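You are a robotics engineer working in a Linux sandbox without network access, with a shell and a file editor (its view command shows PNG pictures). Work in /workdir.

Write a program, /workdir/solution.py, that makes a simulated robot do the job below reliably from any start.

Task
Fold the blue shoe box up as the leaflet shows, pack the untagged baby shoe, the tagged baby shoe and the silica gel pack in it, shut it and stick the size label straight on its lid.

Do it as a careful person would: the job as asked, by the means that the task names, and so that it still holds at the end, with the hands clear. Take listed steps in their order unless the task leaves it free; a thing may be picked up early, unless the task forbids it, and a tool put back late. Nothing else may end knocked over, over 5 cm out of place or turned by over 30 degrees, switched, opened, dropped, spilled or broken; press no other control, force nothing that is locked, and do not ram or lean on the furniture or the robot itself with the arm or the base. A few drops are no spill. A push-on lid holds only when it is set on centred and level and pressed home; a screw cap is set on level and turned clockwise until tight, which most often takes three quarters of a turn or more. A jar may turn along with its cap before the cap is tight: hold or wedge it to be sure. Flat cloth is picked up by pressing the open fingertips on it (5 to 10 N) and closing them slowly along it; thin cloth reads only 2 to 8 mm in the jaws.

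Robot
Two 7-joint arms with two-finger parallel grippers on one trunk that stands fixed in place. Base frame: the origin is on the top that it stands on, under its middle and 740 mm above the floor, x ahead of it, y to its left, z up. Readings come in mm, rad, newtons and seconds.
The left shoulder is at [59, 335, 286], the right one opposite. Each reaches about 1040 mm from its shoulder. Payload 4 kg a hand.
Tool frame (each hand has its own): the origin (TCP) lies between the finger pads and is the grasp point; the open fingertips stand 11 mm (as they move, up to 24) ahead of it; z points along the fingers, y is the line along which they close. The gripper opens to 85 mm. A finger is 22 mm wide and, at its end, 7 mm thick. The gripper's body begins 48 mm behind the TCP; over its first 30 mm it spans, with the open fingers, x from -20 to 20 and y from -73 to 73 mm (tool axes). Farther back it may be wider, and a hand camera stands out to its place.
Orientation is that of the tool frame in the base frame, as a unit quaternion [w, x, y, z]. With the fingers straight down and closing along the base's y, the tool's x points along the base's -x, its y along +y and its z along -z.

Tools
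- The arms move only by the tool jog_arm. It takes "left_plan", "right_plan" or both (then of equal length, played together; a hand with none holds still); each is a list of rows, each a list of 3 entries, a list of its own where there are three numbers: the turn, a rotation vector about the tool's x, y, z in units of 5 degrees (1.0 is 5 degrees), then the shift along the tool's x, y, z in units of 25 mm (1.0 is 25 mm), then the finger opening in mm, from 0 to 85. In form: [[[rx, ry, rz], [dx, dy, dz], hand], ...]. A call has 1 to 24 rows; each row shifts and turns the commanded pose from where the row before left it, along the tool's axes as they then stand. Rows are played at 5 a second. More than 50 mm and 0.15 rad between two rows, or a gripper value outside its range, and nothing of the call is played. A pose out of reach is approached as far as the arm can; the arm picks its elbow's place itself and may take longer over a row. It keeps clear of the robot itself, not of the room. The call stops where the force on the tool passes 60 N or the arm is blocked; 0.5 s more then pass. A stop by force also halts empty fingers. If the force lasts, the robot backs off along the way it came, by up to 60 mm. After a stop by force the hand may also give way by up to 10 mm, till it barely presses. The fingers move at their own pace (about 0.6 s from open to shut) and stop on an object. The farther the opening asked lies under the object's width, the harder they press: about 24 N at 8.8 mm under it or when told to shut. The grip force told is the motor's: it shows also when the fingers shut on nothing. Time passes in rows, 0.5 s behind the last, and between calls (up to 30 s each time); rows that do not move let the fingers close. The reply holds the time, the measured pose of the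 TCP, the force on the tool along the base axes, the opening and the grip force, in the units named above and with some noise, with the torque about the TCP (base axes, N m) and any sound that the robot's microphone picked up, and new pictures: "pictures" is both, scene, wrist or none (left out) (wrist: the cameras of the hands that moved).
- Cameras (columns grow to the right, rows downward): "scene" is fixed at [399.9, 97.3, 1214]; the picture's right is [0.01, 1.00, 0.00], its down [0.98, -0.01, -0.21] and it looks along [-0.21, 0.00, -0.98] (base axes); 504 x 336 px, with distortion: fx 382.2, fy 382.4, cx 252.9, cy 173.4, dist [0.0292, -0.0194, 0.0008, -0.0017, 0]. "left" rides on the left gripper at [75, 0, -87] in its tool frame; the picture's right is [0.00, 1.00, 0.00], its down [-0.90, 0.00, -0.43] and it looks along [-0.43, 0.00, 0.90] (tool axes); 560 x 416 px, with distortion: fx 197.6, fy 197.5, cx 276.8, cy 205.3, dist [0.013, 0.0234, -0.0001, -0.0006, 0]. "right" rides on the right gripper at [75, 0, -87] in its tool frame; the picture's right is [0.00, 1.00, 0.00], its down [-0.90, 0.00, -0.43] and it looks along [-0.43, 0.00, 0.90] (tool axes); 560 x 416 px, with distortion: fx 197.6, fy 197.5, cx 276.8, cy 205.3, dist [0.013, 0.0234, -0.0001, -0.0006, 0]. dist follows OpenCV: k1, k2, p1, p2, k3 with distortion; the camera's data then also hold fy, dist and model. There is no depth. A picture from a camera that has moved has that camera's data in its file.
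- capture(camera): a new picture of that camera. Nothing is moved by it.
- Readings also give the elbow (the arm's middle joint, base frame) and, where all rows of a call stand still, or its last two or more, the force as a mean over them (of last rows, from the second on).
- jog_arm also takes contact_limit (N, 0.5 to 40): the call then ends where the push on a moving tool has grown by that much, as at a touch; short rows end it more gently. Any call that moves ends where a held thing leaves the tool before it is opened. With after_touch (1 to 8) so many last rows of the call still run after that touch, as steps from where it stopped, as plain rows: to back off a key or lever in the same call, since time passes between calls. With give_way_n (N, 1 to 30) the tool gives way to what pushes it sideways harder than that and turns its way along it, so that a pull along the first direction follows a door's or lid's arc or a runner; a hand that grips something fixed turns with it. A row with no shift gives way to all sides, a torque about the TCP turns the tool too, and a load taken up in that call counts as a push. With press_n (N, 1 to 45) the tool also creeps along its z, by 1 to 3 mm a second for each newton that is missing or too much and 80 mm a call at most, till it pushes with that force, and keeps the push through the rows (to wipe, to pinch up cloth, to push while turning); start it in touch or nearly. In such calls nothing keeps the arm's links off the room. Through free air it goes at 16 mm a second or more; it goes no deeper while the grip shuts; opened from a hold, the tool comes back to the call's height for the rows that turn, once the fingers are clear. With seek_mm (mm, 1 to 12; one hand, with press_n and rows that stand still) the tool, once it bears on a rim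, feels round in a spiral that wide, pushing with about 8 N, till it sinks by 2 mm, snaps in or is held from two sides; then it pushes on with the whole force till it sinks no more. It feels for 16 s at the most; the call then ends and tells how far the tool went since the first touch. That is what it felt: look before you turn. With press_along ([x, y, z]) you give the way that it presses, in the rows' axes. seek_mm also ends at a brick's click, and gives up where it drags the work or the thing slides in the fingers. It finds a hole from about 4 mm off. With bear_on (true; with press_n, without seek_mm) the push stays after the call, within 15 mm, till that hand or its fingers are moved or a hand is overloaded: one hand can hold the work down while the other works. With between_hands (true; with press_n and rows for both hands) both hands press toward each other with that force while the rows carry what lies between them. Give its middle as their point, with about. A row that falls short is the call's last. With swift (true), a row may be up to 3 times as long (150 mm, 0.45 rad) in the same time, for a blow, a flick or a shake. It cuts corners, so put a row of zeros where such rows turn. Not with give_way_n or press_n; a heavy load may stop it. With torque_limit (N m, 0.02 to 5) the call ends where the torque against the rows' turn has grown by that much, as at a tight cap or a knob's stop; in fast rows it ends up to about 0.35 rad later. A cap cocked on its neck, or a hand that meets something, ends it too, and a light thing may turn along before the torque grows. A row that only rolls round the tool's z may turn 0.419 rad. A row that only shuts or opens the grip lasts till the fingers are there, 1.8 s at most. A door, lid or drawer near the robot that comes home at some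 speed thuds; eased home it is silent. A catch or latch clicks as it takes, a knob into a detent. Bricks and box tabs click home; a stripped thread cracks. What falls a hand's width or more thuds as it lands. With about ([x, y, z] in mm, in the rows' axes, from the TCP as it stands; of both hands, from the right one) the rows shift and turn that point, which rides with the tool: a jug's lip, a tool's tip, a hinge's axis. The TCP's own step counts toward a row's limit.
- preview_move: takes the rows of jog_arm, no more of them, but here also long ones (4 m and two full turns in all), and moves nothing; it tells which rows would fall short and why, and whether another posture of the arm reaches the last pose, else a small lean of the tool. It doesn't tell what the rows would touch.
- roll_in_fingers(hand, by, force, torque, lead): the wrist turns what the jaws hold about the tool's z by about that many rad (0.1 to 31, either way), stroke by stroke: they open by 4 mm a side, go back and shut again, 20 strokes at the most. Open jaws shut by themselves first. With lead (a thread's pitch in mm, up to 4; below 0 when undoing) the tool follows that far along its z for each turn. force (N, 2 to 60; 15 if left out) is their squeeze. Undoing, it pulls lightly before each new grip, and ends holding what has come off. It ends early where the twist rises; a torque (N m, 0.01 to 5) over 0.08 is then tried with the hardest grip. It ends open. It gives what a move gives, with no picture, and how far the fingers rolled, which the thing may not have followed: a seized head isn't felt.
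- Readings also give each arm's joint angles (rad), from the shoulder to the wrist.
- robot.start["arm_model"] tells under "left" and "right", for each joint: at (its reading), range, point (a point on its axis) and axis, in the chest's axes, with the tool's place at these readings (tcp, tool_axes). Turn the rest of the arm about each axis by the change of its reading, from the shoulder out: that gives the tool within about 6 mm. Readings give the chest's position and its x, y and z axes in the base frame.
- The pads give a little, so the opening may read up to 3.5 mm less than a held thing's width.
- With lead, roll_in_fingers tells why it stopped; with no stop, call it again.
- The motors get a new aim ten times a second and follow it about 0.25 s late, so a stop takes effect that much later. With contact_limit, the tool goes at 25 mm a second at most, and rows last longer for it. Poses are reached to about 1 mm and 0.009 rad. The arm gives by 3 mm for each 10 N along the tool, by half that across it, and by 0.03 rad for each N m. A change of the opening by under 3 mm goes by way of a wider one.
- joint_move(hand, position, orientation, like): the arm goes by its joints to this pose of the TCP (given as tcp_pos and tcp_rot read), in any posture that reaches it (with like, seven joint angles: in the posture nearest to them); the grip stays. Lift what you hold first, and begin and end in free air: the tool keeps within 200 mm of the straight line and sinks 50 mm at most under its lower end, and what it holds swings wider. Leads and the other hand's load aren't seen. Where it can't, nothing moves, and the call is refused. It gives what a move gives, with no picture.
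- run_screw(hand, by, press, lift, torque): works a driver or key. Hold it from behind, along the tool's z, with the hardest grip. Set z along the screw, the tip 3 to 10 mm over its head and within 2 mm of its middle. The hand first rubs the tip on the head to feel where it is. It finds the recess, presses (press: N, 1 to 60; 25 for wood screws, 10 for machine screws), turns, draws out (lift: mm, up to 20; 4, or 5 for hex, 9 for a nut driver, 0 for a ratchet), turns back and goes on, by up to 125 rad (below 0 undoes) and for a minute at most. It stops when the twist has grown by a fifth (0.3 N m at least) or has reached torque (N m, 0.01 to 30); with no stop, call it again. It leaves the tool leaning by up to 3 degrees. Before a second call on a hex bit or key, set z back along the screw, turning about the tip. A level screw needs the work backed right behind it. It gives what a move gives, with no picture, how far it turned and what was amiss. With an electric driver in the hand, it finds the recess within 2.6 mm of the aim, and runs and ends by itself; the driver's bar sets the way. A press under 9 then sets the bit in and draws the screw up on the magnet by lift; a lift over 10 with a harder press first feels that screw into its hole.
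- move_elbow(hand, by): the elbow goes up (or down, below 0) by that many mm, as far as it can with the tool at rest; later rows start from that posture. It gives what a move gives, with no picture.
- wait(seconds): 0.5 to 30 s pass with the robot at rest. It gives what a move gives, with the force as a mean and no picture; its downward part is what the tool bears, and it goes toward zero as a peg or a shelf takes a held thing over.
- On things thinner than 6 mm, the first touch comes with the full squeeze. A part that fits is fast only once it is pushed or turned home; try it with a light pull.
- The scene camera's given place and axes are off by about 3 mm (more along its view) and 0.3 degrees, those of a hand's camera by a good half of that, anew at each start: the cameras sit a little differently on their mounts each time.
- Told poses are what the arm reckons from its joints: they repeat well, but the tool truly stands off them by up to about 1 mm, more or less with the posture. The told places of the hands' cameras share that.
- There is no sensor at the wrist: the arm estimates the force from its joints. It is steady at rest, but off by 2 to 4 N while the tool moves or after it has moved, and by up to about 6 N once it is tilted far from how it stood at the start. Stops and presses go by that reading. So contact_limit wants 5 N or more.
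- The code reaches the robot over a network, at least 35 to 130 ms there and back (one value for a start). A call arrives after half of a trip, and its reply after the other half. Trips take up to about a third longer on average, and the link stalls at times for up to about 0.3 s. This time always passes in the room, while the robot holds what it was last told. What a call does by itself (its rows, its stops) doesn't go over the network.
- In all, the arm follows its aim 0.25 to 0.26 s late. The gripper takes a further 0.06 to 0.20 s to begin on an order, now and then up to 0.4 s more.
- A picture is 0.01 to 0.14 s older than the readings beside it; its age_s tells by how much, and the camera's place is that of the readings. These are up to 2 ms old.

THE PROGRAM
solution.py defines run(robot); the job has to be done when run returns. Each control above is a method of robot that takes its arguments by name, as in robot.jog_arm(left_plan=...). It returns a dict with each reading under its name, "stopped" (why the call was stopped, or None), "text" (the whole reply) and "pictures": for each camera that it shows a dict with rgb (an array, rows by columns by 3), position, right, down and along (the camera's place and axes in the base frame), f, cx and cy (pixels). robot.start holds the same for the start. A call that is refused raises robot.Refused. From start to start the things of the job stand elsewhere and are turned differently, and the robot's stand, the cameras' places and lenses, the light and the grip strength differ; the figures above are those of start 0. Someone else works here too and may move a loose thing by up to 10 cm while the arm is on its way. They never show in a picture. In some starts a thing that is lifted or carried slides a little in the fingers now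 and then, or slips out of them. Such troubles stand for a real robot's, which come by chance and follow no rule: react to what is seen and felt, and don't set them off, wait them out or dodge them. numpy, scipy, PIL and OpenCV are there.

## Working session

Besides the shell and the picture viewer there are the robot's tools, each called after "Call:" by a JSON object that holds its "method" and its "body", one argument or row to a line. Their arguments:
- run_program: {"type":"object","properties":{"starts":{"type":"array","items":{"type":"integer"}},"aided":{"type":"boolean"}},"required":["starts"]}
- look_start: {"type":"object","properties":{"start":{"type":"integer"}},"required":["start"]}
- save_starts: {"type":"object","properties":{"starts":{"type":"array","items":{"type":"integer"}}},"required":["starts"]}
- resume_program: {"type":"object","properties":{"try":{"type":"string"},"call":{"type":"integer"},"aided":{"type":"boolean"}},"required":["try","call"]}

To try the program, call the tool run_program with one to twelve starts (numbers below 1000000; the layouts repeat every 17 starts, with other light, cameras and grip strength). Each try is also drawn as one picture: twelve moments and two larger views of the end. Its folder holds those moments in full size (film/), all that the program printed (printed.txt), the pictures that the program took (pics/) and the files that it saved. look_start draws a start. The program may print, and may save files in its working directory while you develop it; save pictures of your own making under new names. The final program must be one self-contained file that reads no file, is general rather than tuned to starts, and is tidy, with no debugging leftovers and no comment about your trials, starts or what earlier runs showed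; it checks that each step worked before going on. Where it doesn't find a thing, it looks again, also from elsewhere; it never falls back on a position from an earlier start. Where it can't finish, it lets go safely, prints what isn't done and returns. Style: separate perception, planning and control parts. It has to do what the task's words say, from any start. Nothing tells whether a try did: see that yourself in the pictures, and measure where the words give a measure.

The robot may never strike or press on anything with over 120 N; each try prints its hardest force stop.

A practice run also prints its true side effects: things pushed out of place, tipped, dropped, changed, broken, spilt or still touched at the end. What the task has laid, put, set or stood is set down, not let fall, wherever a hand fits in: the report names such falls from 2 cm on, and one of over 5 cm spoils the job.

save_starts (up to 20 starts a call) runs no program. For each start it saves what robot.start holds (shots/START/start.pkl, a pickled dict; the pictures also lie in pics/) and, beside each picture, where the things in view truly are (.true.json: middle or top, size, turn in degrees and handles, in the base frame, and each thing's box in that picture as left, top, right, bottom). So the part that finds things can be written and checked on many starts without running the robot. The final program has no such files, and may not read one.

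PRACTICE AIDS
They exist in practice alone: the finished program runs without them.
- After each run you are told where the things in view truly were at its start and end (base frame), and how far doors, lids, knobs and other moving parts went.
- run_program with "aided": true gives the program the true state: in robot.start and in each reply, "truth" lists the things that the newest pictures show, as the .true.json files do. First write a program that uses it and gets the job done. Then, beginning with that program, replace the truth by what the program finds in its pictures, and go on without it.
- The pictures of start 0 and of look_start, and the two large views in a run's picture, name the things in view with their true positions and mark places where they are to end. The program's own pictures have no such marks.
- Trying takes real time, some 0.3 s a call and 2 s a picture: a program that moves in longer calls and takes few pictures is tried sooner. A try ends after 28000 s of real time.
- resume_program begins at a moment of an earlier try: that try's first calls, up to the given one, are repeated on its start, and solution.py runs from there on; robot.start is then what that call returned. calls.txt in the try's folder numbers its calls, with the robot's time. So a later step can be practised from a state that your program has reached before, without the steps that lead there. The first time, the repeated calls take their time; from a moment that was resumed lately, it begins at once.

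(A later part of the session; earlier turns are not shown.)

Call:
{"method": "run_program", "body": {
  "starts": [18,27,28,30,31,37,36,38,58,84,51,60],
  "aided": true
}}

```text
start 18: the program ran to its end; ended at 635 s after 346 calls; force stops 1, the hardest at 60 N; side effects: none; picture: runs/063_start18/film.png
truly, at the start (base frame, mm): blue shoe box middle [480.0, -92.0, 2.0], turned 144.0 degrees; untagged baby shoe middle [803.0, -417.0, 31.0], turned -26.0 degrees; blue shoe box inside top [478.0, -95.0, 3.0], turned 144.0 degrees; tagged baby shoe middle [653.0, -372.0, 31.0], turned 136.0 degrees; silica gel pack middle [444.0, -440.0, 13.0], turned -110.0 degrees; size label middle [184.0, -48.0, 75.0], turned 110.0 degrees; blue shoe box right front ear middle [432.0, 71.0, 2.0], turned to -0.0 degrees (shut 90.0, open 0.0); blue shoe box front wall middle [542.0, -8.0, 2.0], turned to 0.0 degrees (shut 90.0, open 0.0); blue shoe box right outer wall middle [362.0, -6.0, 2.0], turned to -0.0 degrees (shut 90.0, open 0.0); blue shoe box right wall top middle [329.0, 18.0, 2.0], turned to 0.0 degrees (shut 90.0, open 0.0); blue shoe box right inner wall middle [297.0, 42.0, 2.0], turned to 0.0 degrees (shut 90.0, open 0.0); leaflet middle [233.0, -605.0, 133.0], turned 145.0 degrees; blue shoe box right back ear middle [311.0, -95.0, 2.0], turned to 0.0 degrees (shut 90.0, open 0.0); blue shoe box back wall middle [419.0, -176.0, 2.0], turned to -0.0 degrees (shut 90.0, open 0.0); blue shoe box left front ear middle [650.0, -89.0, 2.0], turned to -0.0 degrees (shut 90.0, open 0.0); baby shoe tag middle [635.0, -391.0, 52.0], turned to 0.0 degrees (shut -10.0, open 30.0)
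truly, at the end (base frame, mm): blue shoe box middle [384.0, -224.0, 2.0], turned 160.0 degrees; untagged baby shoe middle [412.0, -204.0, 34.0], turned 70.0 degrees; blue shoe box inside top [382.0, -228.0, 3.0], turned 160.0 degrees; tagged baby shoe middle [396.0, -261.0, 34.0], turned 72.0 degrees; silica gel pack middle [321.0, -201.0, 16.0], turned 70.0 degrees; size label middle [184.0, -48.0, 75.0], turned 110.0 degrees; blue shoe box tuck flap middle [353.0, -310.0, 239.0], turned to -0.0 degrees (shut 90.0, open 0.0); blue shoe box right lid wing middle [238.0, -257.0, 141.0], turned to 0.0 degrees (shut 90.0, open 0.0); blue shoe box left lid wing middle [474.0, -343.0, 141.0], turned to 0.1 degrees (shut 90.0, open 0.0); blue shoe box left wall top middle [483.0, -260.0, 77.0], turned to 84.0 degrees (shut 90.0, open 0.0); blue shoe box lid middle [356.0, -300.0, 141.0], turned to -0.3 degrees (shut 90.0, open 0.0); blue shoe box left front ear middle [495.0, -226.0, 38.0], turned to 89.6 degrees (shut 90.0, open 0.0); blue shoe box left inner wall middle [479.0, -259.0, 40.0], turned to 95.4 degrees (shut 90.0, open 0.0); blue shoe box left outer wall middle [486.0, -261.0, 39.0], turned to 89.7 degrees (shut 90.0, open 0.0); shoe strap middle [406.0, -202.0, 49.0], turned to -0.0 degrees (shut 0.0, open 110.0); blue shoe box front wall middle [407.0, -162.0, 39.0], turned to 90.2 degrees (shut 90.0, open 0.0)
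truly, parts that move: blue shoe box right front ear turns from 90 (shut) to 0 (open) degrees: -0 at the start, -45.9 to 163.3 on the way, 89.6 at the end; blue shoe box front wall turns from 90 (shut) to 0 (open) degrees: 0 at the start, 0 to 144.7 on the way, 90.2 at the end; blue shoe box right outer wall turns from 90 (shut) to 0 (open) degrees: -0 at the start, -0.8 to 90.4 on the way, 89.6 at the end; blue shoe box right wall top turns from 90 (shut) to 0 (open) degrees: 0 at the start, -0.3 to 87.8 on the way, 85.1 at the end; blue shoe box right inner wall turns from 90 (shut) to 0 (open) degrees: 0 at the start, -0.1 to 130.4 on the way, 94.3 at the end; blue shoe box right back ear turns from 90 (shut) to 0 (open) degrees: 0 at the start, 0 to 90.4 on the way, 89.6 at the end; blue shoe box back wall turns from 90 (shut) to 0 (open) degrees: -0 at the start, -0 to 86.4 on the way, 84.3 at the end; blue shoe box left front ear turns from 90 (shut) to 0 (open) degrees: -0 at the start, -22.4 to 97 on the way, 89.6 at the end
stopped in 9 shut the box OutOfReach('a pose was out of reach of the left hand')

start 27: the program ran to its end; ended at 719 s after 347 calls; force stops 0; side effects: none; picture: runs/063_start27/film.png
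truly, at the start (base frame, mm): blue shoe box middle [258.0, -279.0, 2.0], turned 71.0 degrees; untagged baby shoe middle [18.0, -518.0, 31.0], turned 124.0 degrees; blue shoe box inside top [254.0, -277.0, 3.0], turned 71.0 degrees; tagged baby shoe middle [225.0, -663.0, 31.0], turned 25.0 degrees; silica gel pack middle [392.0, -486.0, 13.0], turned 136.0 degrees; size label middle [167.0, 49.0, 75.0], turned 102.0 degrees; baby shoe tag middle [214.0, -639.0, 52.0], turned to 0.0 degrees (shut -10.0, open 30.0); shoe strap middle [222.0, -657.0, 46.0], turned to -0.0 degrees (shut 0.0, open 110.0); blue shoe box right front ear middle [400.0, -185.0, 2.0], turned to -0.0 degrees (shut 90.0, open 0.0); blue shoe box right inner wall middle [333.0, -64.0, 2.0], turned to 0.0 degrees (shut 90.0, open 0.0); blue shoe box left front ear middle [310.0, -440.0, 2.0], turned to -0.0 degrees (shut 90.0, open 0.0); blue shoe box right wall top middle [320.0, -102.0, 2.0], turned to 0.0 degrees (shut 90.0, open 0.0); blue shoe box right outer wall middle [307.0, -141.0, 2.0], turned to -0.0 degrees (shut 90.0, open 0.0); blue shoe box left inner wall middle [183.0, -493.0, 2.0], turned to 0.0 degrees (shut 90.0, open 0.0); blue shoe box left wall top middle [196.0, -455.0, 2.0], turned to 0.0 degrees (shut 90.0, open 0.0); blue shoe box left outer wall middle [210.0, -416.0, 2.0], turned to -0.0 degrees (shut 90.0, open 0.0)
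truly, at the end (base frame, mm): blue shoe box middle [294.0, -121.0, 2.0], turned 99.0 degrees; size label middle [295.0, -98.0, 75.0], turned 99.0 degrees
truly, parts that move: baby shoe tag turns from -10 (shut) to 30 (open) degrees: 0 at the start, 0 to 0 on the way, -0 at the end; shoe strap turns from 0 (shut) to 110 (open) degrees: -0 at the start, -0 to -0 on the way, -0 at the end; blue shoe box right front ear turns from 90 (shut) to 0 (open) degrees: -0 at the start, -45.5 to 97.4 on the way, 89.6 at the end; blue shoe box right inner wall turns from 90 (shut) to 0 (open) degrees: 0 at the start, 0 to 132 on the way, 95 at the end; blue shoe box left front ear turns from 90 (shut) to 0 (open) degrees: -0 at the start, -27.9 to 98.9 on the way, 89.6 at the end; blue shoe box right wall top turns from 90 (shut) to 0 (open) degrees: 0 at the start, -1.2 to 89.2 on the way, 85 at the end; blue shoe box right outer wall turns from 90 (shut) to 0 (open) degrees: -0 at the start, -0.5 to 90.4 on the way, 89.7 at the end; blue shoe box left inner wall turns from 90 (shut) to 0 (open) degrees: 0 at the start, 0 to 129.4 on the way, 94 at the end
end

start 28: the program ran to its end; ended at 694 s after 336 calls; force stops 0; side effects: none; picture: runs/063_start28/film.png
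truly, at the start (base frame, mm): blue shoe box middle [263.0, -201.0, 2.0], turned 63.0 degrees; untagged baby shoe middle [236.0, -665.0, 31.0], turned -163.0 degrees; blue shoe box inside top [260.0, -199.0, 3.0], turned 63.0 degrees; tagged baby shoe middle [0.0, -484.0, 31.0], turned 23.0 degrees; silica gel pack middle [215.0, -531.0, 13.0], turned 6.0 degrees; size label middle [215.0, 152.0, 75.0], turned 64.0 degrees; blue shoe box right front ear middle [416.0, -126.0, 2.0], turned to -0.0 degrees (shut 90.0, open 0.0); blue shoe box right inner wall middle [365.0, 2.0, 2.0], turned to 0.0 degrees (shut 90.0, open 0.0); blue shoe box right wall top middle [347.0, -34.0, 2.0], turned to 0.0 degrees (shut 90.0, open 0.0); blue shoe box right outer wall middle [329.0, -70.0, 2.0], turned to -0.0 degrees (shut 90.0, open 0.0); shoe strap middle [239.0, -672.0, 46.0], turned to -0.0 degrees (shut 0.0, open 110.0); blue shoe box left front ear middle [294.0, -368.0, 2.0], turned to -0.0 degrees (shut 90.0, open 0.0); blue shoe box front wall middle [356.0, -247.0, 2.0], turned to 0.0 degrees (shut 90.0, open 0.0); blue shoe box right back ear middle [232.0, -34.0, 2.0], turned to 0.0 degrees (shut 90.0, open 0.0)
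truly, at the end (base frame, mm): blue shoe box middle [295.0, -123.0, 2.0], turned 100.0 degrees; size label middle [297.0, -99.0, 75.0], turned 101.0 degrees
truly, parts that move: blue shoe box right front ear turns from 90 (shut) to 0 (open) degrees: -0 at the start, -46.1 to 96.6 on the way, 89.6 at the end; blue shoe box right inner wall turns from 90 (shut) to 0 (open) degrees: 0 at the start, 0 to 128.1 on the way, 96.7 at the end; blue shoe box right wall top turns from 90 (shut) to 0 (open) degrees: 0 at the start, -1.4 to 88.1 on the way, 83.4 at the end; blue shoe box right outer wall turns from 90 (shut) to 0 (open) degrees: -0 at the start, -1 to 90.4 on the way, 89.7 at the end; shoe strap turns from 0 (shut) to 110 (open) degrees: -0 at the start, -0 to -0 on the way, -0 at the end; blue shoe box left front ear turns from 90 (shut) to 0 (open) degrees: -0 at the start, -27.9 to 95.7 on the way, 89.6 at the end; blue shoe box front wall turns from 90 (shut) to 0 (open) degrees: 0 at the start, 0 to 147.1 on the way, 89.2 at the end; blue shoe box right back ear turns from 90 (shut) to 0 (open) degrees: 0 at the start, 0 to 90.5 on the way, 89.6 at the end
end

start 30: the program ran to its end; ended at 670 s after 338 calls; force stops 0; side effects: none; picture: runs/063_start30/film.png
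truly, at the start (base frame, mm): blue shoe box middle [293.0, -202.0, 2.0], turned 106.0 degrees; untagged baby shoe middle [151.0, -710.0, 31.0], turned -5.0 degrees; blue shoe box inside top [289.0, -203.0, 3.0], turned 106.0 degrees; tagged baby shoe middle [346.0, -654.0, 31.0], turned -1.0 degrees; silica gel pack middle [161.0, -519.0, 13.0], turned 80.0 degrees; size label middle [193.0, 122.0, 75.0], turned 87.0 degrees; shoe strap middle [151.0, -703.0, 46.0], turned to -0.0 degrees (shut 0.0, open 110.0); blue shoe box right front ear middle [354.0, -44.0, 2.0], turned to -0.0 degrees (shut 90.0, open 0.0); blue shoe box front wall middle [393.0, -173.0, 2.0], turned to 0.0 degrees (shut 90.0, open 0.0); baby shoe tag middle [346.0, -628.0, 52.0], turned to 0.0 degrees (shut -10.0, open 30.0); shoe strap middle [346.0, -647.0, 46.0], turned to -0.0 degrees (shut 0.0, open 110.0); blue shoe box left front ear middle [429.0, -304.0, 2.0], turned to -0.0 degrees (shut 90.0, open 0.0); blue shoe box right outer wall middle [252.0, -62.0, 2.0], turned to -0.0 degrees (shut 90.0, open 0.0); blue shoe box left lid wing middle [129.0, -380.0, 2.0], turned to 0.0 degrees (shut 90.0, open 0.0); blue shoe box right wall top middle [241.0, -23.0, 2.0], turned to 0.0 degrees (shut 90.0, open 0.0)
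truly, at the end (base frame, mm): blue shoe box middle [295.0, -124.0, 2.0], turned 100.0 degrees; size label middle [299.0, -102.0, 75.0], turned 100.0 degrees
truly, parts that move: shoe strap turns from 0 (shut) to 110 (open) degrees: -0 at the start, -0 to -0 on the way, -0 at the end; blue shoe box right front ear turns from 90 (shut) to 0 (open) degrees: -0 at the start, -45.6 to 95.9 on the way, 89.6 at the end; blue shoe box front wall turns from 90 (shut) to 0 (open) degrees: 0 at the start, 0 to 146.3 on the way, 89.8 at the end; baby shoe tag turns from -10 (shut) to 30 (open) degrees: 0 at the start, 0 to 0 on the way, -0 at the end; shoe strap turns from 0 (shut) to 110 (open) degrees: -0 at the start, -0 to -0 on the way, -0 at the end; blue shoe box left front ear turns from 90 (shut) to 0 (open) degrees: -0 at the start, -26.9 to 99.4 on the way, 89.6 at the end; blue shoe box right outer wall turns from 90 (shut) to 0 (open) degrees: -0 at the start, -0 to 90.4 on the way, 89.7 at the end; blue shoe box left lid wing turns from 90 (shut) to 0 (open) degrees: 0 at the start, -0.2 to 91.9 on the way, 88.3 at the end
end

start 31: the program ran to its end; ended at 564 s after 256 calls; force stops 14, the hardest at 70 N; side effects: none; picture: runs/063_start31/film.png
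truly, at the start (base frame, mm): blue shoe box middle [238.0, 221.0, 2.0], turned -119.0 degrees; untagged baby shoe middle [86.0, 656.0, 31.0], turned 72.0 degrees; blue shoe box inside top [242.0, 219.0, 3.0], turned -119.0 degrees; tagged baby shoe middle [166.0, 528.0, 31.0], turned -116.0 degrees; silica gel pack middle [33.0, 569.0, 13.0], turned -177.0 degrees; size label middle [206.0, -90.0, 75.0], turned -126.0 degrees; leaflet middle [638.0, 436.0, 133.0], turned -77.0 degrees; blue shoe box left inner wall middle [347.0, 420.0, 2.0], turned to 0.0 degrees (shut 90.0, open 0.0); blue shoe box left wall top middle [328.0, 385.0, 2.0], turned to 0.0 degrees (shut 90.0, open 0.0); blue shoe box right lid wing middle [360.0, 12.0, 2.0], turned to 0.0 degrees (shut 90.0, open 0.0); blue shoe box lid middle [420.0, 122.0, 2.0], turned to -0.0 degrees (shut 90.0, open 0.0); blue shoe box right back ear middle [264.0, 53.0, 2.0], turned to 0.0 degrees (shut 90.0, open 0.0); blue shoe box left outer wall middle [308.0, 349.0, 2.0], turned to -0.0 degrees (shut 90.0, open 0.0); blue shoe box back wall middle [330.0, 171.0, 2.0], turned to -0.0 degrees (shut 90.0, open 0.0); blue shoe box tuck flap middle [506.0, 75.0, 2.0], turned to -0.0 degrees (shut 90.0, open 0.0); blue shoe box left back ear middle [393.0, 290.0, 2.0], turned to 0.0 degrees (shut 90.0, open 0.0)
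truly, at the end (base frame, mm): blue shoe box middle [363.0, 186.0, 2.0], turned 91.0 degrees; untagged baby shoe middle [86.0, 656.0, 31.0], turned 72.0 degrees; blue shoe box inside top [359.0, 186.0, 3.0], turned 91.0 degrees; tagged baby shoe middle [398.0, 764.0, 31.0], turned -115.0 degrees; silica gel pack middle [33.0, 569.0, 13.0], turned -177.0 degrees; size label middle [188.0, -116.0, 75.0], turned -125.0 degrees; blue shoe box right inner wall middle [362.0, 309.0, 83.0], turned to 67.1 degrees (shut 90.0, open 0.0); blue shoe box right wall top middle [362.0, 342.0, 63.0], turned to 35.9 degrees (shut 90.0, open 0.0); blue shoe box right front ear middle [402.0, 294.0, 40.0], turned to 83.7 degrees (shut 90.0, open 0.0); blue shoe box left front ear middle [441.0, 52.0, 37.0], turned to -12.7 degrees (shut 90.0, open 0.0); blue shoe box right outer wall middle [362.0, 318.0, 31.0], turned to 50.4 degrees (shut 90.0, open 0.0); blue shoe box right back ear middle [283.0, 294.0, 47.0], turned to 82.1 degrees (shut 90.0, open 0.0); blue shoe box left back ear middle [282.0, 60.0, 41.0], turned to 49.1 degrees (shut 90.0, open 0.0); blue shoe box left outer wall middle [365.0, 40.0, 2.0], turned to -0.0 degrees (shut 90.0, open 0.0); blue shoe box left wall top middle [365.0, -1.0, 2.0], turned to 1.0 degrees (shut 90.0, open 0.0); blue shoe box left inner wall middle [366.0, -41.0, 3.0], turned to 0.6 degrees (shut 90.0, open 0.0)
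truly, parts that move: blue shoe box left inner wall turns from 90 (shut) to 0 (open) degrees: 0 at the start, -0.1 to 0.7 on the way, 0.6 at the end; blue shoe box left wall top turns from 90 (shut) to 0 (open) degrees: 0 at the start, 0 to 1.5 on the way, 1 at the end; blue shoe box right lid wing turns from 90 (shut) to 0 (open) degrees: 0 at the start, 0 to 0.8 on the way, 0.7 at the end; blue shoe box lid turns from 90 (shut) to 0 (open) degrees: -0 at the start, -5.7 to -0 on the way, -5.7 at the end; blue shoe box right back ear turns from 90 (shut) to 0 (open) degrees: 0 at the start, 0 to 90.2 on the way, 82.1 at the end; blue shoe box left outer wall turns from 90 (shut) to 0 (open) degrees: -0 at the start, -2.5 to -0 on the way, -0 at the end; blue shoe box back wall turns from 90 (shut) to 0 (open) degrees: -0 at the start, -0 to 80.4 on the way, 80.4 at the end; blue shoe box tuck flap turns from 90 (shut) to 0 (open) degrees: -0 at the start, -0 to 0.2 on the way, 0.2 at the end
stopped in 3 fold the first side wall Trouble('the tabs of a side wall did not click home')

start 37: the program ran to its end; ended at 713 s after 346 calls; force stops 0; side effects: none; picture: runs/063_start37/film.png
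truly, at the start (base frame, mm): blue shoe box middle [314.0, -191.0, 2.0], turned 107.0 degrees; untagged baby shoe middle [249.0, -605.0, 31.0], turned 30.0 degrees; blue shoe box inside top [310.0, -193.0, 3.0], turned 107.0 degrees; tagged baby shoe middle [0.0, -446.0, 31.0], turned -98.0 degrees; silica gel pack middle [86.0, -591.0, 13.0], turned -9.0 degrees; size label middle [185.0, 157.0, 75.0], turned 53.0 degrees; shoe strap middle [245.0, -599.0, 46.0], turned to -0.0 degrees (shut 0.0, open 110.0); blue shoe box right front ear middle [373.0, -32.0, 2.0], turned to -0.0 degrees (shut 90.0, open 0.0); blue shoe box front wall middle [413.0, -161.0, 2.0], turned to 0.0 degrees (shut 90.0, open 0.0); baby shoe tag middle [26.0, -449.0, 52.0], turned to 0.0 degrees (shut -10.0, open 30.0); shoe strap middle [7.0, -447.0, 46.0], turned to -0.0 degrees (shut 0.0, open 110.0); blue shoe box left front ear middle [452.0, -290.0, 2.0], turned to -0.0 degrees (shut 90.0, open 0.0); blue shoe box right outer wall middle [271.0, -52.0, 2.0], turned to -0.0 degrees (shut 90.0, open 0.0); blue shoe box right inner wall middle [248.0, 26.0, 2.0], turned to 0.0 degrees (shut 90.0, open 0.0); blue shoe box left lid wing middle [153.0, -372.0, 2.0], turned to 0.0 degrees (shut 90.0, open 0.0)
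truly, at the end (base frame, mm): blue shoe box middle [299.0, -125.0, 2.0], turned 100.0 degrees; size label middle [300.0, -104.0, 75.0], turned 100.0 degrees
truly, parts that move: shoe strap turns from 0 (shut) to 110 (open) degrees: -0 at the start, -0 to -0 on the way, -0 at the end; blue shoe box right front ear turns from 90 (shut) to 0 (open) degrees: -0 at the start, -45.9 to 96.1 on the way, 89.6 at the end; blue shoe box front wall turns from 90 (shut) to 0 (open) degrees: 0 at the start, 0 to 145.9 on the way, 89.2 at the end; baby shoe tag turns from -10 (shut) to 30 (open) degrees: 0 at the start, -7.4 to 0 on the way, -7.4 at the end; shoe strap turns from 0 (shut) to 110 (open) degrees: -0 at the start, -0 to -0 on the way, -0 at the end; blue shoe box left front ear turns from 90 (shut) to 0 (open) degrees: -0 at the start, -25.8 to 95.9 on the way, 89.6 at the end; blue shoe box right outer wall turns from 90 (shut) to 0 (open) degrees: -0 at the start, -1.1 to 90.4 on the way, 89.7 at the end; blue shoe box right inner wall turns from 90 (shut) to 0 (open) degrees: 0 at the start, 0 to 124.3 on the way, 95.6 at the end
end

start 36: the program ran to its end; ended at 670 s after 334 calls; force stops 0; side effects: none; picture: runs/063_start36/film.png
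truly, at the start (base frame, mm): blue shoe box middle [267.0, -253.0, 2.0], turned 76.0 degrees; untagged baby shoe middle [228.0, -683.0, 31.0], turned -142.0 degrees; blue shoe box inside top [263.0, -252.0, 3.0], turned 76.0 degrees; tagged baby shoe middle [235.0, -560.0, 31.0], turned 87.0 degrees; silica gel pack middle [16.0, -487.0, 13.0], turned -23.0 degrees; size label middle [212.0, 137.0, 75.0], turned 127.0 degrees; blue shoe box right inner wall middle [323.0, -33.0, 2.0], turned to 0.0 degrees (shut 90.0, open 0.0); blue shoe box right wall top middle [313.0, -72.0, 2.0], turned to 0.0 degrees (shut 90.0, open 0.0); blue shoe box right outer wall middle [303.0, -112.0, 2.0], turned to -0.0 degrees (shut 90.0, open 0.0); blue shoe box right front ear middle [400.0, -148.0, 2.0], turned to -0.0 degrees (shut 90.0, open 0.0); blue shoe box right back ear middle [201.0, -97.0, 2.0], turned to 0.0 degrees (shut 90.0, open 0.0); shoe strap middle [228.0, -559.0, 46.0], turned to -0.0 degrees (shut 0.0, open 110.0); shoe strap middle [232.0, -689.0, 46.0], turned to -0.0 degrees (shut 0.0, open 110.0); baby shoe tag middle [208.0, -559.0, 52.0], turned to -0.0 degrees (shut -10.0, open 30.0); label feeder middle [182.0, 115.0, 38.0], turned 127.0 degrees; blue shoe box front wall middle [368.0, -279.0, 2.0], turned to 0.0 degrees (shut 90.0, open 0.0)
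truly, at the end (base frame, mm): blue shoe box middle [300.0, -117.0, 2.0], turned 100.0 degrees; size label middle [298.0, -93.0, 75.0], turned 100.0 degrees
truly, parts that move: blue shoe box right inner wall turns from 90 (shut) to 0 (open) degrees: 0 at the start, 0 to 128.5 on the way, 95.8 at the end; blue shoe box right wall top turns from 90 (shut) to 0 (open) degrees: 0 at the start, -0.8 to 87.1 on the way, 83.8 at the end; blue shoe box right outer wall turns from 90 (shut) to 0 (open) degrees: -0 at the start, -1 to 90.4 on the way, 89.7 at the end; blue shoe box right front ear turns from 90 (shut) to 0 (open) degrees: -0 at the start, -45.7 to 97.1 on the way, 89.6 at the end; blue shoe box right back ear turns from 90 (shut) to 0 (open) degrees: 0 at the start, 0 to 90.2 on the way, 89.6 at the end; shoe strap turns from 0 (shut) to 110 (open) degrees: -0 at the start, -0 to -0 on the way, -0 at the end; shoe strap turns from 0 (shut) to 110 (open) degrees: -0 at the start, -0 to -0 on the way, -0 at the end; baby shoe tag turns from -10 (shut) to 30 (open) degrees: -0 at the start, -0 to -0 on the way, 0 at the end
end

start 38: the program ran to its end; ended at 742 s after 371 calls; force stops 0; side effects: none; picture: runs/063_start38/film.png
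truly, at the start (base frame, mm): blue shoe box middle [291.0, 38.0, 2.0], turned 112.0 degrees; untagged baby shoe middle [218.0, -415.0, 31.0], turned -36.0 degrees; blue shoe box inside top [287.0, 37.0, 3.0], turned 112.0 degrees; tagged baby shoe middle [217.0, -276.0, 31.0], turned 77.0 degrees; silica gel pack middle [75.0, -224.0, 13.0], turned 137.0 degrees; size label middle [256.0, 393.0, 75.0], turned 90.0 degrees; blue shoe box front wall middle [387.0, 78.0, 2.0], turned to 0.0 degrees (shut 90.0, open 0.0); shoe strap middle [222.0, -410.0, 46.0], turned to -0.0 degrees (shut 0.0, open 110.0); blue shoe box left front ear middle [437.0, -48.0, 2.0], turned to -0.0 degrees (shut 90.0, open 0.0); blue shoe box left inner wall middle [376.0, -172.0, 2.0], turned to 0.0 degrees (shut 90.0, open 0.0); shoe strap middle [210.0, -274.0, 46.0], turned to -0.0 degrees (shut 0.0, open 110.0); blue shoe box right front ear middle [335.0, 202.0, 2.0], turned to -0.0 degrees (shut 90.0, open 0.0); baby shoe tag middle [192.0, -270.0, 52.0], turned to -0.0 degrees (shut -10.0, open 30.0); blue shoe box left outer wall middle [346.0, -97.0, 2.0], turned to -0.0 degrees (shut 90.0, open 0.0); blue shoe box left wall top middle [361.0, -135.0, 2.0], turned to 0.0 degrees (shut 90.0, open 0.0)
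truly, at the end (base frame, mm): size label middle [311.0, 150.0, 75.0], turned 80.0 degrees; label feeder middle [220.0, 392.0, 38.0], turned 90.0 degrees
truly, parts that move: blue shoe box front wall turns from 90 (shut) to 0 (open) degrees: 0 at the start, 0 to 147 on the way, 90 at the end; shoe strap turns from 0 (shut) to 110 (open) degrees: -0 at the start, -0 to -0 on the way, -0 at the end; blue shoe box left front ear turns from 90 (shut) to 0 (open) degrees: -0 at the start, -27.9 to 95.6 on the way, 89.6 at the end; blue shoe box left inner wall turns from 90 (shut) to 0 (open) degrees: 0 at the start, 0 to 128.4 on the way, 96.7 at the end; shoe strap turns from 0 (shut) to 110 (open) degrees: -0 at the start, -0 to -0 on the way, -0 at the end; blue shoe box right front ear turns from 90 (shut) to 0 (open) degrees: -0 at the start, -46.4 to 99 on the way, 89.6 at the end; baby shoe tag turns from -10 (shut) to 30 (open) degrees: -0 at the start, -0 to -0 on the way, 0 at the end; blue shoe box left outer wall turns from 90 (shut) to 0 (open) degrees: -0 at the start, -0 to 90.4 on the way, 89.7 at the end
end

start 58: the program ran to its end; ended at 666 s after 336 calls; force stops 0; side effects: none; picture: runs/063_start58/film.png
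truly, at the start (base frame, mm): blue shoe box middle [313.0, 76.0, 2.0], turned 87.0 degrees; untagged baby shoe middle [32.0, -156.0, 31.0], turned 10.0 degrees; blue shoe box inside top [309.0, 76.0, 3.0], turned 87.0 degrees; tagged baby shoe middle [222.0, -278.0, 31.0], turned 92.0 degrees; silica gel pack middle [152.0, -185.0, 13.0], turned 16.0 degrees; size label middle [341.0, 421.0, 75.0], turned 102.0 degrees; blue shoe box left front ear middle [409.0, -64.0, 2.0], turned to -0.0 degrees (shut 90.0, open 0.0); blue shoe box left inner wall middle [302.0, -151.0, 2.0], turned to 0.0 degrees (shut 90.0, open 0.0); blue shoe box left wall top middle [304.0, -111.0, 2.0], turned to 0.0 degrees (shut 90.0, open 0.0); blue shoe box left outer wall middle [306.0, -70.0, 2.0], turned to -0.0 degrees (shut 90.0, open 0.0); shoe strap middle [215.0, -278.0, 46.0], turned to -0.0 degrees (shut 0.0, open 110.0); baby shoe tag middle [196.0, -279.0, 52.0], turned to -0.0 degrees (shut -10.0, open 30.0); blue shoe box front wall middle [416.0, 71.0, 2.0], turned to 0.0 degrees (shut 90.0, open 0.0); blue shoe box right front ear middle [421.0, 206.0, 2.0], turned to -0.0 degrees (shut 90.0, open 0.0); blue shoe box left back ear middle [204.0, -54.0, 2.0], turned to 0.0 degrees (shut 90.0, open 0.0); blue shoe box right outer wall middle [319.0, 222.0, 2.0], turned to -0.0 degrees (shut 90.0, open 0.0)
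truly, at the end (base frame, mm): size label middle [302.0, 143.0, 75.0], turned 79.0 degrees; label feeder middle [305.0, 413.0, 38.0], turned 102.0 degrees
truly, parts that move: blue shoe box left front ear turns from 90 (shut) to 0 (open) degrees: -0 at the start, -44.9 to 96.4 on the way, 89.6 at the end; blue shoe box left inner wall turns from 90 (shut) to 0 (open) degrees: 0 at the start, 0 to 127.7 on the way, 94.2 at the end; blue shoe box left wall top turns from 90 (shut) to 0 (open) degrees: 0 at the start, -1.3 to 87.8 on the way, 85.7 at the end; blue shoe box left outer wall turns from 90 (shut) to 0 (open) degrees: -0 at the start, -1.3 to 90.3 on the way, 89.7 at the end; shoe strap turns from 0 (shut) to 110 (open) degrees: -0 at the start, -0 to -0 on the way, -0 at the end; baby shoe tag turns from -10 (shut) to 30 (open) degrees: -0 at the start, -0 to -0 on the way, 0 at the end; blue shoe box front wall turns from 90 (shut) to 0 (open) degrees: 0 at the start, 0 to 145.1 on the way, 89.2 at the end; blue shoe box right front ear turns from 90 (shut) to 0 (open) degrees: -0 at the start, -23.3 to 97.8 on the way, 89.6 at the end
end

start 84: the program ran to its end; ended at 696 s after 338 calls; force stops 0; side effects: none; picture: runs/063_start84/film.png
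truly, at the start (base frame, mm): blue shoe box middle [276.0, 90.0, 2.0], turned 88.0 degrees; untagged baby shoe middle [356.0, -306.0, 31.0], turned -113.0 degrees; blue shoe box inside top [272.0, 90.0, 3.0], turned 88.0 degrees; tagged baby shoe middle [11.0, -168.0, 31.0], turned 103.0 degrees; silica gel pack middle [157.0, -242.0, 13.0], turned 171.0 degrees; size label middle [326.0, 458.0, 75.0], turned 124.0 degrees; blue shoe box right front ear middle [382.0, 223.0, 2.0], turned to -0.0 degrees (shut 90.0, open 0.0); shoe strap middle [363.0, -309.0, 46.0], turned to -0.0 degrees (shut 0.0, open 110.0); blue shoe box front wall middle [380.0, 87.0, 2.0], turned to 0.0 degrees (shut 90.0, open 0.0); blue shoe box right outer wall middle [280.0, 236.0, 2.0], turned to -0.0 degrees (shut 90.0, open 0.0); blue shoe box right wall top middle [281.0, 277.0, 2.0], turned to 0.0 degrees (shut 90.0, open 0.0); blue shoe box left front ear middle [375.0, -48.0, 2.0], turned to -0.0 degrees (shut 90.0, open 0.0); blue shoe box right inner wall middle [282.0, 317.0, 2.0], turned to 0.0 degrees (shut 90.0, open 0.0); blue shoe box left inner wall middle [270.0, -137.0, 2.0], turned to 0.0 degrees (shut 90.0, open 0.0); blue shoe box left wall top middle [271.0, -97.0, 2.0], turned to 0.0 degrees (shut 90.0, open 0.0); blue shoe box left outer wall middle [272.0, -56.0, 2.0], turned to -0.0 degrees (shut 90.0, open 0.0)
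truly, at the end (base frame, mm): size label middle [313.0, 142.0, 75.0], turned 80.0 degrees; label feeder middle [297.0, 439.0, 38.0], turned 125.0 degrees
truly, parts that move: blue shoe box right front ear turns from 90 (shut) to 0 (open) degrees: -0 at the start, -27.9 to 96.1 on the way, 89.6 at the end; shoe strap turns from 0 (shut) to 110 (open) degrees: -0 at the start, -0 to -0 on the way, -0 at the end; blue shoe box front wall turns from 90 (shut) to 0 (open) degrees: 0 at the start, 0 to 147 on the way, 88.7 at the end; blue shoe box right outer wall turns from 90 (shut) to 0 (open) degrees: -0 at the start, -0 to 90.3 on the way, 89.7 at the end; blue shoe box right wall top turns from 90 (shut) to 0 (open) degrees: 0 at the start, -1.2 to 88.6 on the way, 83.8 at the end; blue shoe box left front ear turns from 90 (shut) to 0 (open) degrees: -0 at the start, -46.6 to 94.8 on the way, 89.6 at the end; blue shoe box right inner wall turns from 90 (shut) to 0 (open) degrees: 0 at the start, -0.1 to 126.1 on the way, 96.5 at the end; blue shoe box left inner wall turns from 90 (shut) to 0 (open) degrees: 0 at the start, 0 to 129.7 on the way, 95.5 at the end
end

start 51: the program ran to its end; ended at 717 s after 362 calls; force stops 0; side effects: none; picture: runs/063_start51/film.png
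truly, at the start (base frame, mm): blue shoe box middle [227.0, 219.0, 2.0], turned 84.0 degrees; untagged baby shoe middle [237.0, -278.0, 31.0], turned -35.0 degrees; blue shoe box inside top [223.0, 219.0, 3.0], turned 84.0 degrees; tagged baby shoe middle [230.0, -121.0, 31.0], turned 86.0 degrees; silica gel pack middle [94.0, -75.0, 13.0], turned 128.0 degrees; size label middle [261.0, 594.0, 75.0], turned 76.0 degrees; blue shoe box right front ear middle [343.0, 343.0, 2.0], turned to -0.0 degrees (shut 90.0, open 0.0); blue shoe box right inner wall middle [249.0, 445.0, 2.0], turned to 0.0 degrees (shut 90.0, open 0.0); blue shoe box right wall top middle [245.0, 405.0, 2.0], turned to 0.0 degrees (shut 90.0, open 0.0); blue shoe box left front ear middle [316.0, 74.0, 2.0], turned to -0.0 degrees (shut 90.0, open 0.0); blue shoe box right outer wall middle [241.0, 364.0, 2.0], turned to -0.0 degrees (shut 90.0, open 0.0); shoe strap middle [223.0, -121.0, 46.0], turned to -0.0 degrees (shut 0.0, open 110.0); baby shoe tag middle [204.0, -120.0, 52.0], turned to -0.0 degrees (shut -10.0, open 30.0); label feeder middle [225.0, 603.0, 38.0], turned 76.0 degrees; blue shoe box left wall top middle [209.0, 33.0, 2.0], turned to 0.0 degrees (shut 90.0, open 0.0); blue shoe box left outer wall middle [213.0, 74.0, 2.0], turned to -0.0 degrees (shut 90.0, open 0.0)
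truly, at the end (base frame, mm): size label middle [312.0, 143.0, 75.0], turned 81.0 degrees; label feeder middle [226.0, 603.0, 38.0], turned 76.0 degrees
truly, parts that move: blue shoe box right front ear turns from 90 (shut) to 0 (open) degrees: -0 at the start, -27.9 to 96.6 on the way, 89.6 at the end; blue shoe box right inner wall turns from 90 (shut) to 0 (open) degrees: 0 at the start, 0 to 128.9 on the way, 94.3 at the end; blue shoe box right wall top turns from 90 (shut) to 0 (open) degrees: 0 at the start, -1.2 to 93.6 on the way, 86.1 at the end; blue shoe box left front ear turns from 90 (shut) to 0 (open) degrees: -0 at the start, -45.8 to 95.5 on the way, 89.6 at the end; blue shoe box right outer wall turns from 90 (shut) to 0 (open) degrees: -0 at the start, -0 to 90.4 on the way, 89.7 at the end; shoe strap turns from 0 (shut) to 110 (open) degrees: -0 at the start, -0 to -0 on the way, -0 at the end; baby shoe tag turns from -10 (shut) to 30 (open) degrees: -0 at the start, -0 to -0 on the way, -0 at the end; blue shoe box left wall top turns from 90 (shut) to 0 (open) degrees: 0 at the start, -0.3 to 88.6 on the way, 83.4 at the end
end

start 60: the program ran to its end; ended at 716 s after 338 calls; force stops 0; side effects: none; picture: runs/063_start60/film.png
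truly, at the start (base frame, mm): blue shoe box middle [326.0, -256.0, 2.0], turned 93.0 degrees; untagged baby shoe middle [289.0, -712.0, 31.0], turned -173.0 degrees; blue shoe box inside top [322.0, -256.0, 3.0], turned 93.0 degrees; tagged baby shoe middle [156.0, -555.0, 31.0], turned -108.0 degrees; silica gel pack middle [8.0, -506.0, 13.0], turned 41.0 degrees; size label middle [186.0, 102.0, 75.0], turned 57.0 degrees; blue shoe box right inner wall middle [313.0, -29.0, 2.0], turned to 0.0 degrees (shut 90.0, open 0.0); blue shoe box right wall top middle [315.0, -69.0, 2.0], turned to 0.0 degrees (shut 90.0, open 0.0); blue shoe box right front ear middle [421.0, -115.0, 2.0], turned to -0.0 degrees (shut 90.0, open 0.0); blue shoe box right outer wall middle [318.0, -110.0, 2.0], turned to -0.0 degrees (shut 90.0, open 0.0); blue shoe box right back ear middle [216.0, -127.0, 2.0], turned to 0.0 degrees (shut 90.0, open 0.0); label feeder middle [155.0, 122.0, 38.0], turned 57.0 degrees; blue shoe box front wall middle [430.0, -250.0, 2.0], turned to 0.0 degrees (shut 90.0, open 0.0); baby shoe tag middle [181.0, -563.0, 52.0], turned to 0.0 degrees (shut -10.0, open 30.0); shoe strap middle [163.0, -557.0, 46.0], turned to -0.0 degrees (shut 0.0, open 110.0); blue shoe box back wall middle [222.0, -262.0, 2.0], turned to -0.0 degrees (shut 90.0, open 0.0)
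truly, at the end (base frame, mm): blue shoe box middle [293.0, -122.0, 2.0], turned 100.0 degrees; size label middle [290.0, -98.0, 76.0], turned 100.0 degrees
truly, parts that move: blue shoe box right inner wall turns from 90 (shut) to 0 (open) degrees: 0 at the start, -0.1 to 126.5 on the way, 95 at the end; blue shoe box right wall top turns from 90 (shut) to 0 (open) degrees: 0 at the start, -1.6 to 88.5 on the way, 85 at the end; blue shoe box right front ear turns from 90 (shut) to 0 (open) degrees: -0 at the start, -45.9 to 96.6 on the way, 89.6 at the end; blue shoe box right outer wall turns from 90 (shut) to 0 (open) degrees: -0 at the start, -0.3 to 90.4 on the way, 89.7 at the end; blue shoe box right back ear turns from 90 (shut) to 0 (open) degrees: 0 at the start, 0 to 90 on the way, 89.6 at the end; blue shoe box front wall turns from 90 (shut) to 0 (open) degrees: 0 at the start, 0 to 145.7 on the way, 89.2 at the end; baby shoe tag turns from -10 (shut) to 30 (open) degrees: 0 at the start, 0 to 0 on the way, 0 at the end; shoe strap turns from 0 (shut) to 110 (open) degrees: -0 at the start, -0 to -0 on the way, -0 at the end
end
```

```bash
cd /workdir; grep -H "TROUBLE\|UNWIND\|PACKED.*False\|FALSE\|LOST" runs/063*/log.txt | cut -c1-220 | sed 's/runs.063_//; s/.log.txt://'; echo; grep -h "PACKED" runs/063*/log.txt | awk '{print $2,$(NF>0?0:0)}' | grep -o "^[a-z]* \|q[0-9.]* n[0-9]*" | paste - - | sort | awk '{printf "%s %s %s; ",substr($1,1,3),$2,$3}'; echo; grep -c "   ? " runs/063*/log.txt | sed 's/runs.063_//; s/.log.txt//' | tr '\n' ' '
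```

```text
start18  TROUBLE Blocked('a hand was blocked') ['fold_front_wall', 'lift_edge', 'move', 'move', '<lambda>', '_', 'play']
start18  PACKED#69 tagged shoe False q0.17 n20 [ 21.4 -34.3 -86.8] [-2.1 -3.5  2.1]
start18  UNWIND left begin_afresh [-0.   0.4  0.9  1.5 -0.3  1.5  0.3] [-0.6  0.3  0.1  1.4 -0.   1.4  0. ]
start18  UNWIND right begin_afresh [-0.4  0.3  0.4  1.4 -0.1  1.4  0.1] [-0.6  0.3  0.2  1.4 -0.   1.4  0. ]
start18  TROUBLE OutOfReach('a pose was out of reach of the left hand') ['fold_flap', 'approach', 'travel', '_travel', '<lambda>', '_', 'play']
start18  UNWIND left begin_afresh [-1.4  0.8 -1.7  1.4  0.8  1.8 -0.8] [-0.6  0.3  0.1  1.4 -0.   1.4  0. ]
start18  UNWIND right begin_afresh [-0.6  0.3  0.2  1.4 -0.   1.4  0. ] [-0.6  0.3  0.2  1.4 -0.   1.4  0. ]
start18  TROUBLE OutOfReach('a pose was out of reach of the left hand') ['fold_flap', 'approach', 'travel', '_travel', '<lambda>', '_', 'play']
start18  UNWIND left begin_afresh [-0.5  0.3  0.2  1.4 -0.1  1.4  0. ] [-0.6  0.3  0.1  1.4 -0.   1.4  0. ]
start18  UNWIND right begin_afresh [-0.6  0.3  0.1  1.4 -0.   1.4  0. ] [-0.6  0.3  0.1  1.4 -0.   1.4  0. ]
start18  TROUBLE OutOfReach('a pose was out of reach of the left hand') ['shut', 'with_retries', 'fold_flap', 'approach', 'travel', '_travel', '<lambda>', '_', 'play']
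start27  UNWIND left begin_afresh [-1.3  0.5 -1.1  1.4  0.5  1.5 -0.4] [-0.6  0.3  0.1  1.4 -0.   1.4  0. ]
start28  UNWIND left begin_afresh [-0.7  0.3 -0.   1.4 -0.   1.4 -0. ] [-0.6  0.3  0.1  1.4 -0.   1.4  0. ]
start30  UNWIND left begin_afresh [-1.3  0.5 -1.1  1.4  0.5  1.5 -0.4] [-0.6  0.3  0.1  1.4 -0.   1.4  0. ]
start31  TROUBLE Slipped('the tagged shoe is not in the fingers') ['set_aside', 'carry_over_slot', 'expect_held']
start31  TROUBLE Trouble('the tabs of a side wall did not click home') ['first_side', 'fold_side', 'latch_side_wall']
start36  UNWIND left begin_afresh [-1.4  0.6 -1.2  1.4  0.5  1.5 -0.5] [-0.6  0.3  0.1  1.4 -0.   1.4  0. ]
start37  TROUBLE Slipped('the tagged shoe is not in the fingers') ['pack', 'pick_up', 'expect_held']
start37  PACKED#67 tagged shoe False q0.29 n38 [ 18.  -14.2 -86.7] [0.7 1.2 1.2]
start37  UNWIND left begin_afresh [-3.1 -0.7 -1.6  1.4 -0.7  1.7  0.6] [-0.6  0.3  0.1  1.4 -0.   1.4  0. ]
start38  TROUBLE Trouble('the tagged shoe is no longer where it was') ['pack', 'pick_up', '<lambda>', '_', 'expect_unmoved']
start38  UNWIND right begin_afresh [-1.4  0.7 -1.4  1.4  0.7  1.6 -0.6] [-0.6  0.3  0.1  1.4 -0.   1.4  0. ]
start51  UNWIND right begin_afresh [-1.4  0.7 -1.4  1.4  0.6  1.6 -0.6] [-0.6  0.3  0.1  1.4 -0.   1.4  0. ]
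start58  UNWIND right begin_afresh [-0.7  0.3  0.   1.4 -0.   1.4 -0. ] [-0.6  0.3  0.1  1.4 -0.   1.4  0. ]
start60  UNWIND left begin_afresh [-1.4  0.5 -1.1  1.4  0.5  1.5 -0.5] [-0.6  0.3  0.1  1.4 -0.   1.4  0. ]
start84  UNWIND right begin_afresh [-1.4  0.7 -1.4  1.4  0.7  1.6 -0.6] [-0.6  0.3  0.1  1.4 -0.   1.4  0. ]

sil q0.71 n27; sil q0.71 n27; sil q0.76 n29; sil q0.91 n41; sil q0.93 n39; sil q0.96 n43; sil q0.98 n40; sil q1.00 n41; sil q1.00 n42; sil q1.00 n42; sil q1.00 n42; tag q0.17 n20; tag q0.29 n38; tag q0.42 n36; tag q0.53 n54; tag q0.55 n55; tag q0.56 n55; tag q0.72 n80; tag q0.78 n77; tag q0.79 n78; tag q0.81 n81; tag q0.82 n82; unt q0.31 n32; unt q0.38 n43; unt q0.44 n41; unt q0.51 n61; unt q0.68 n67; unt q0.71 n90; unt q0.73 n74; unt q0.79 n79; unt q0.82 n100; unt q0.84 n84; unt q0.94 n62; 
start18:49 start27:0 start28:0 start30:0 start31:0 start36:0 start37:0 start38:0 start51:0 start58:0 start60:0 start84:0 
```

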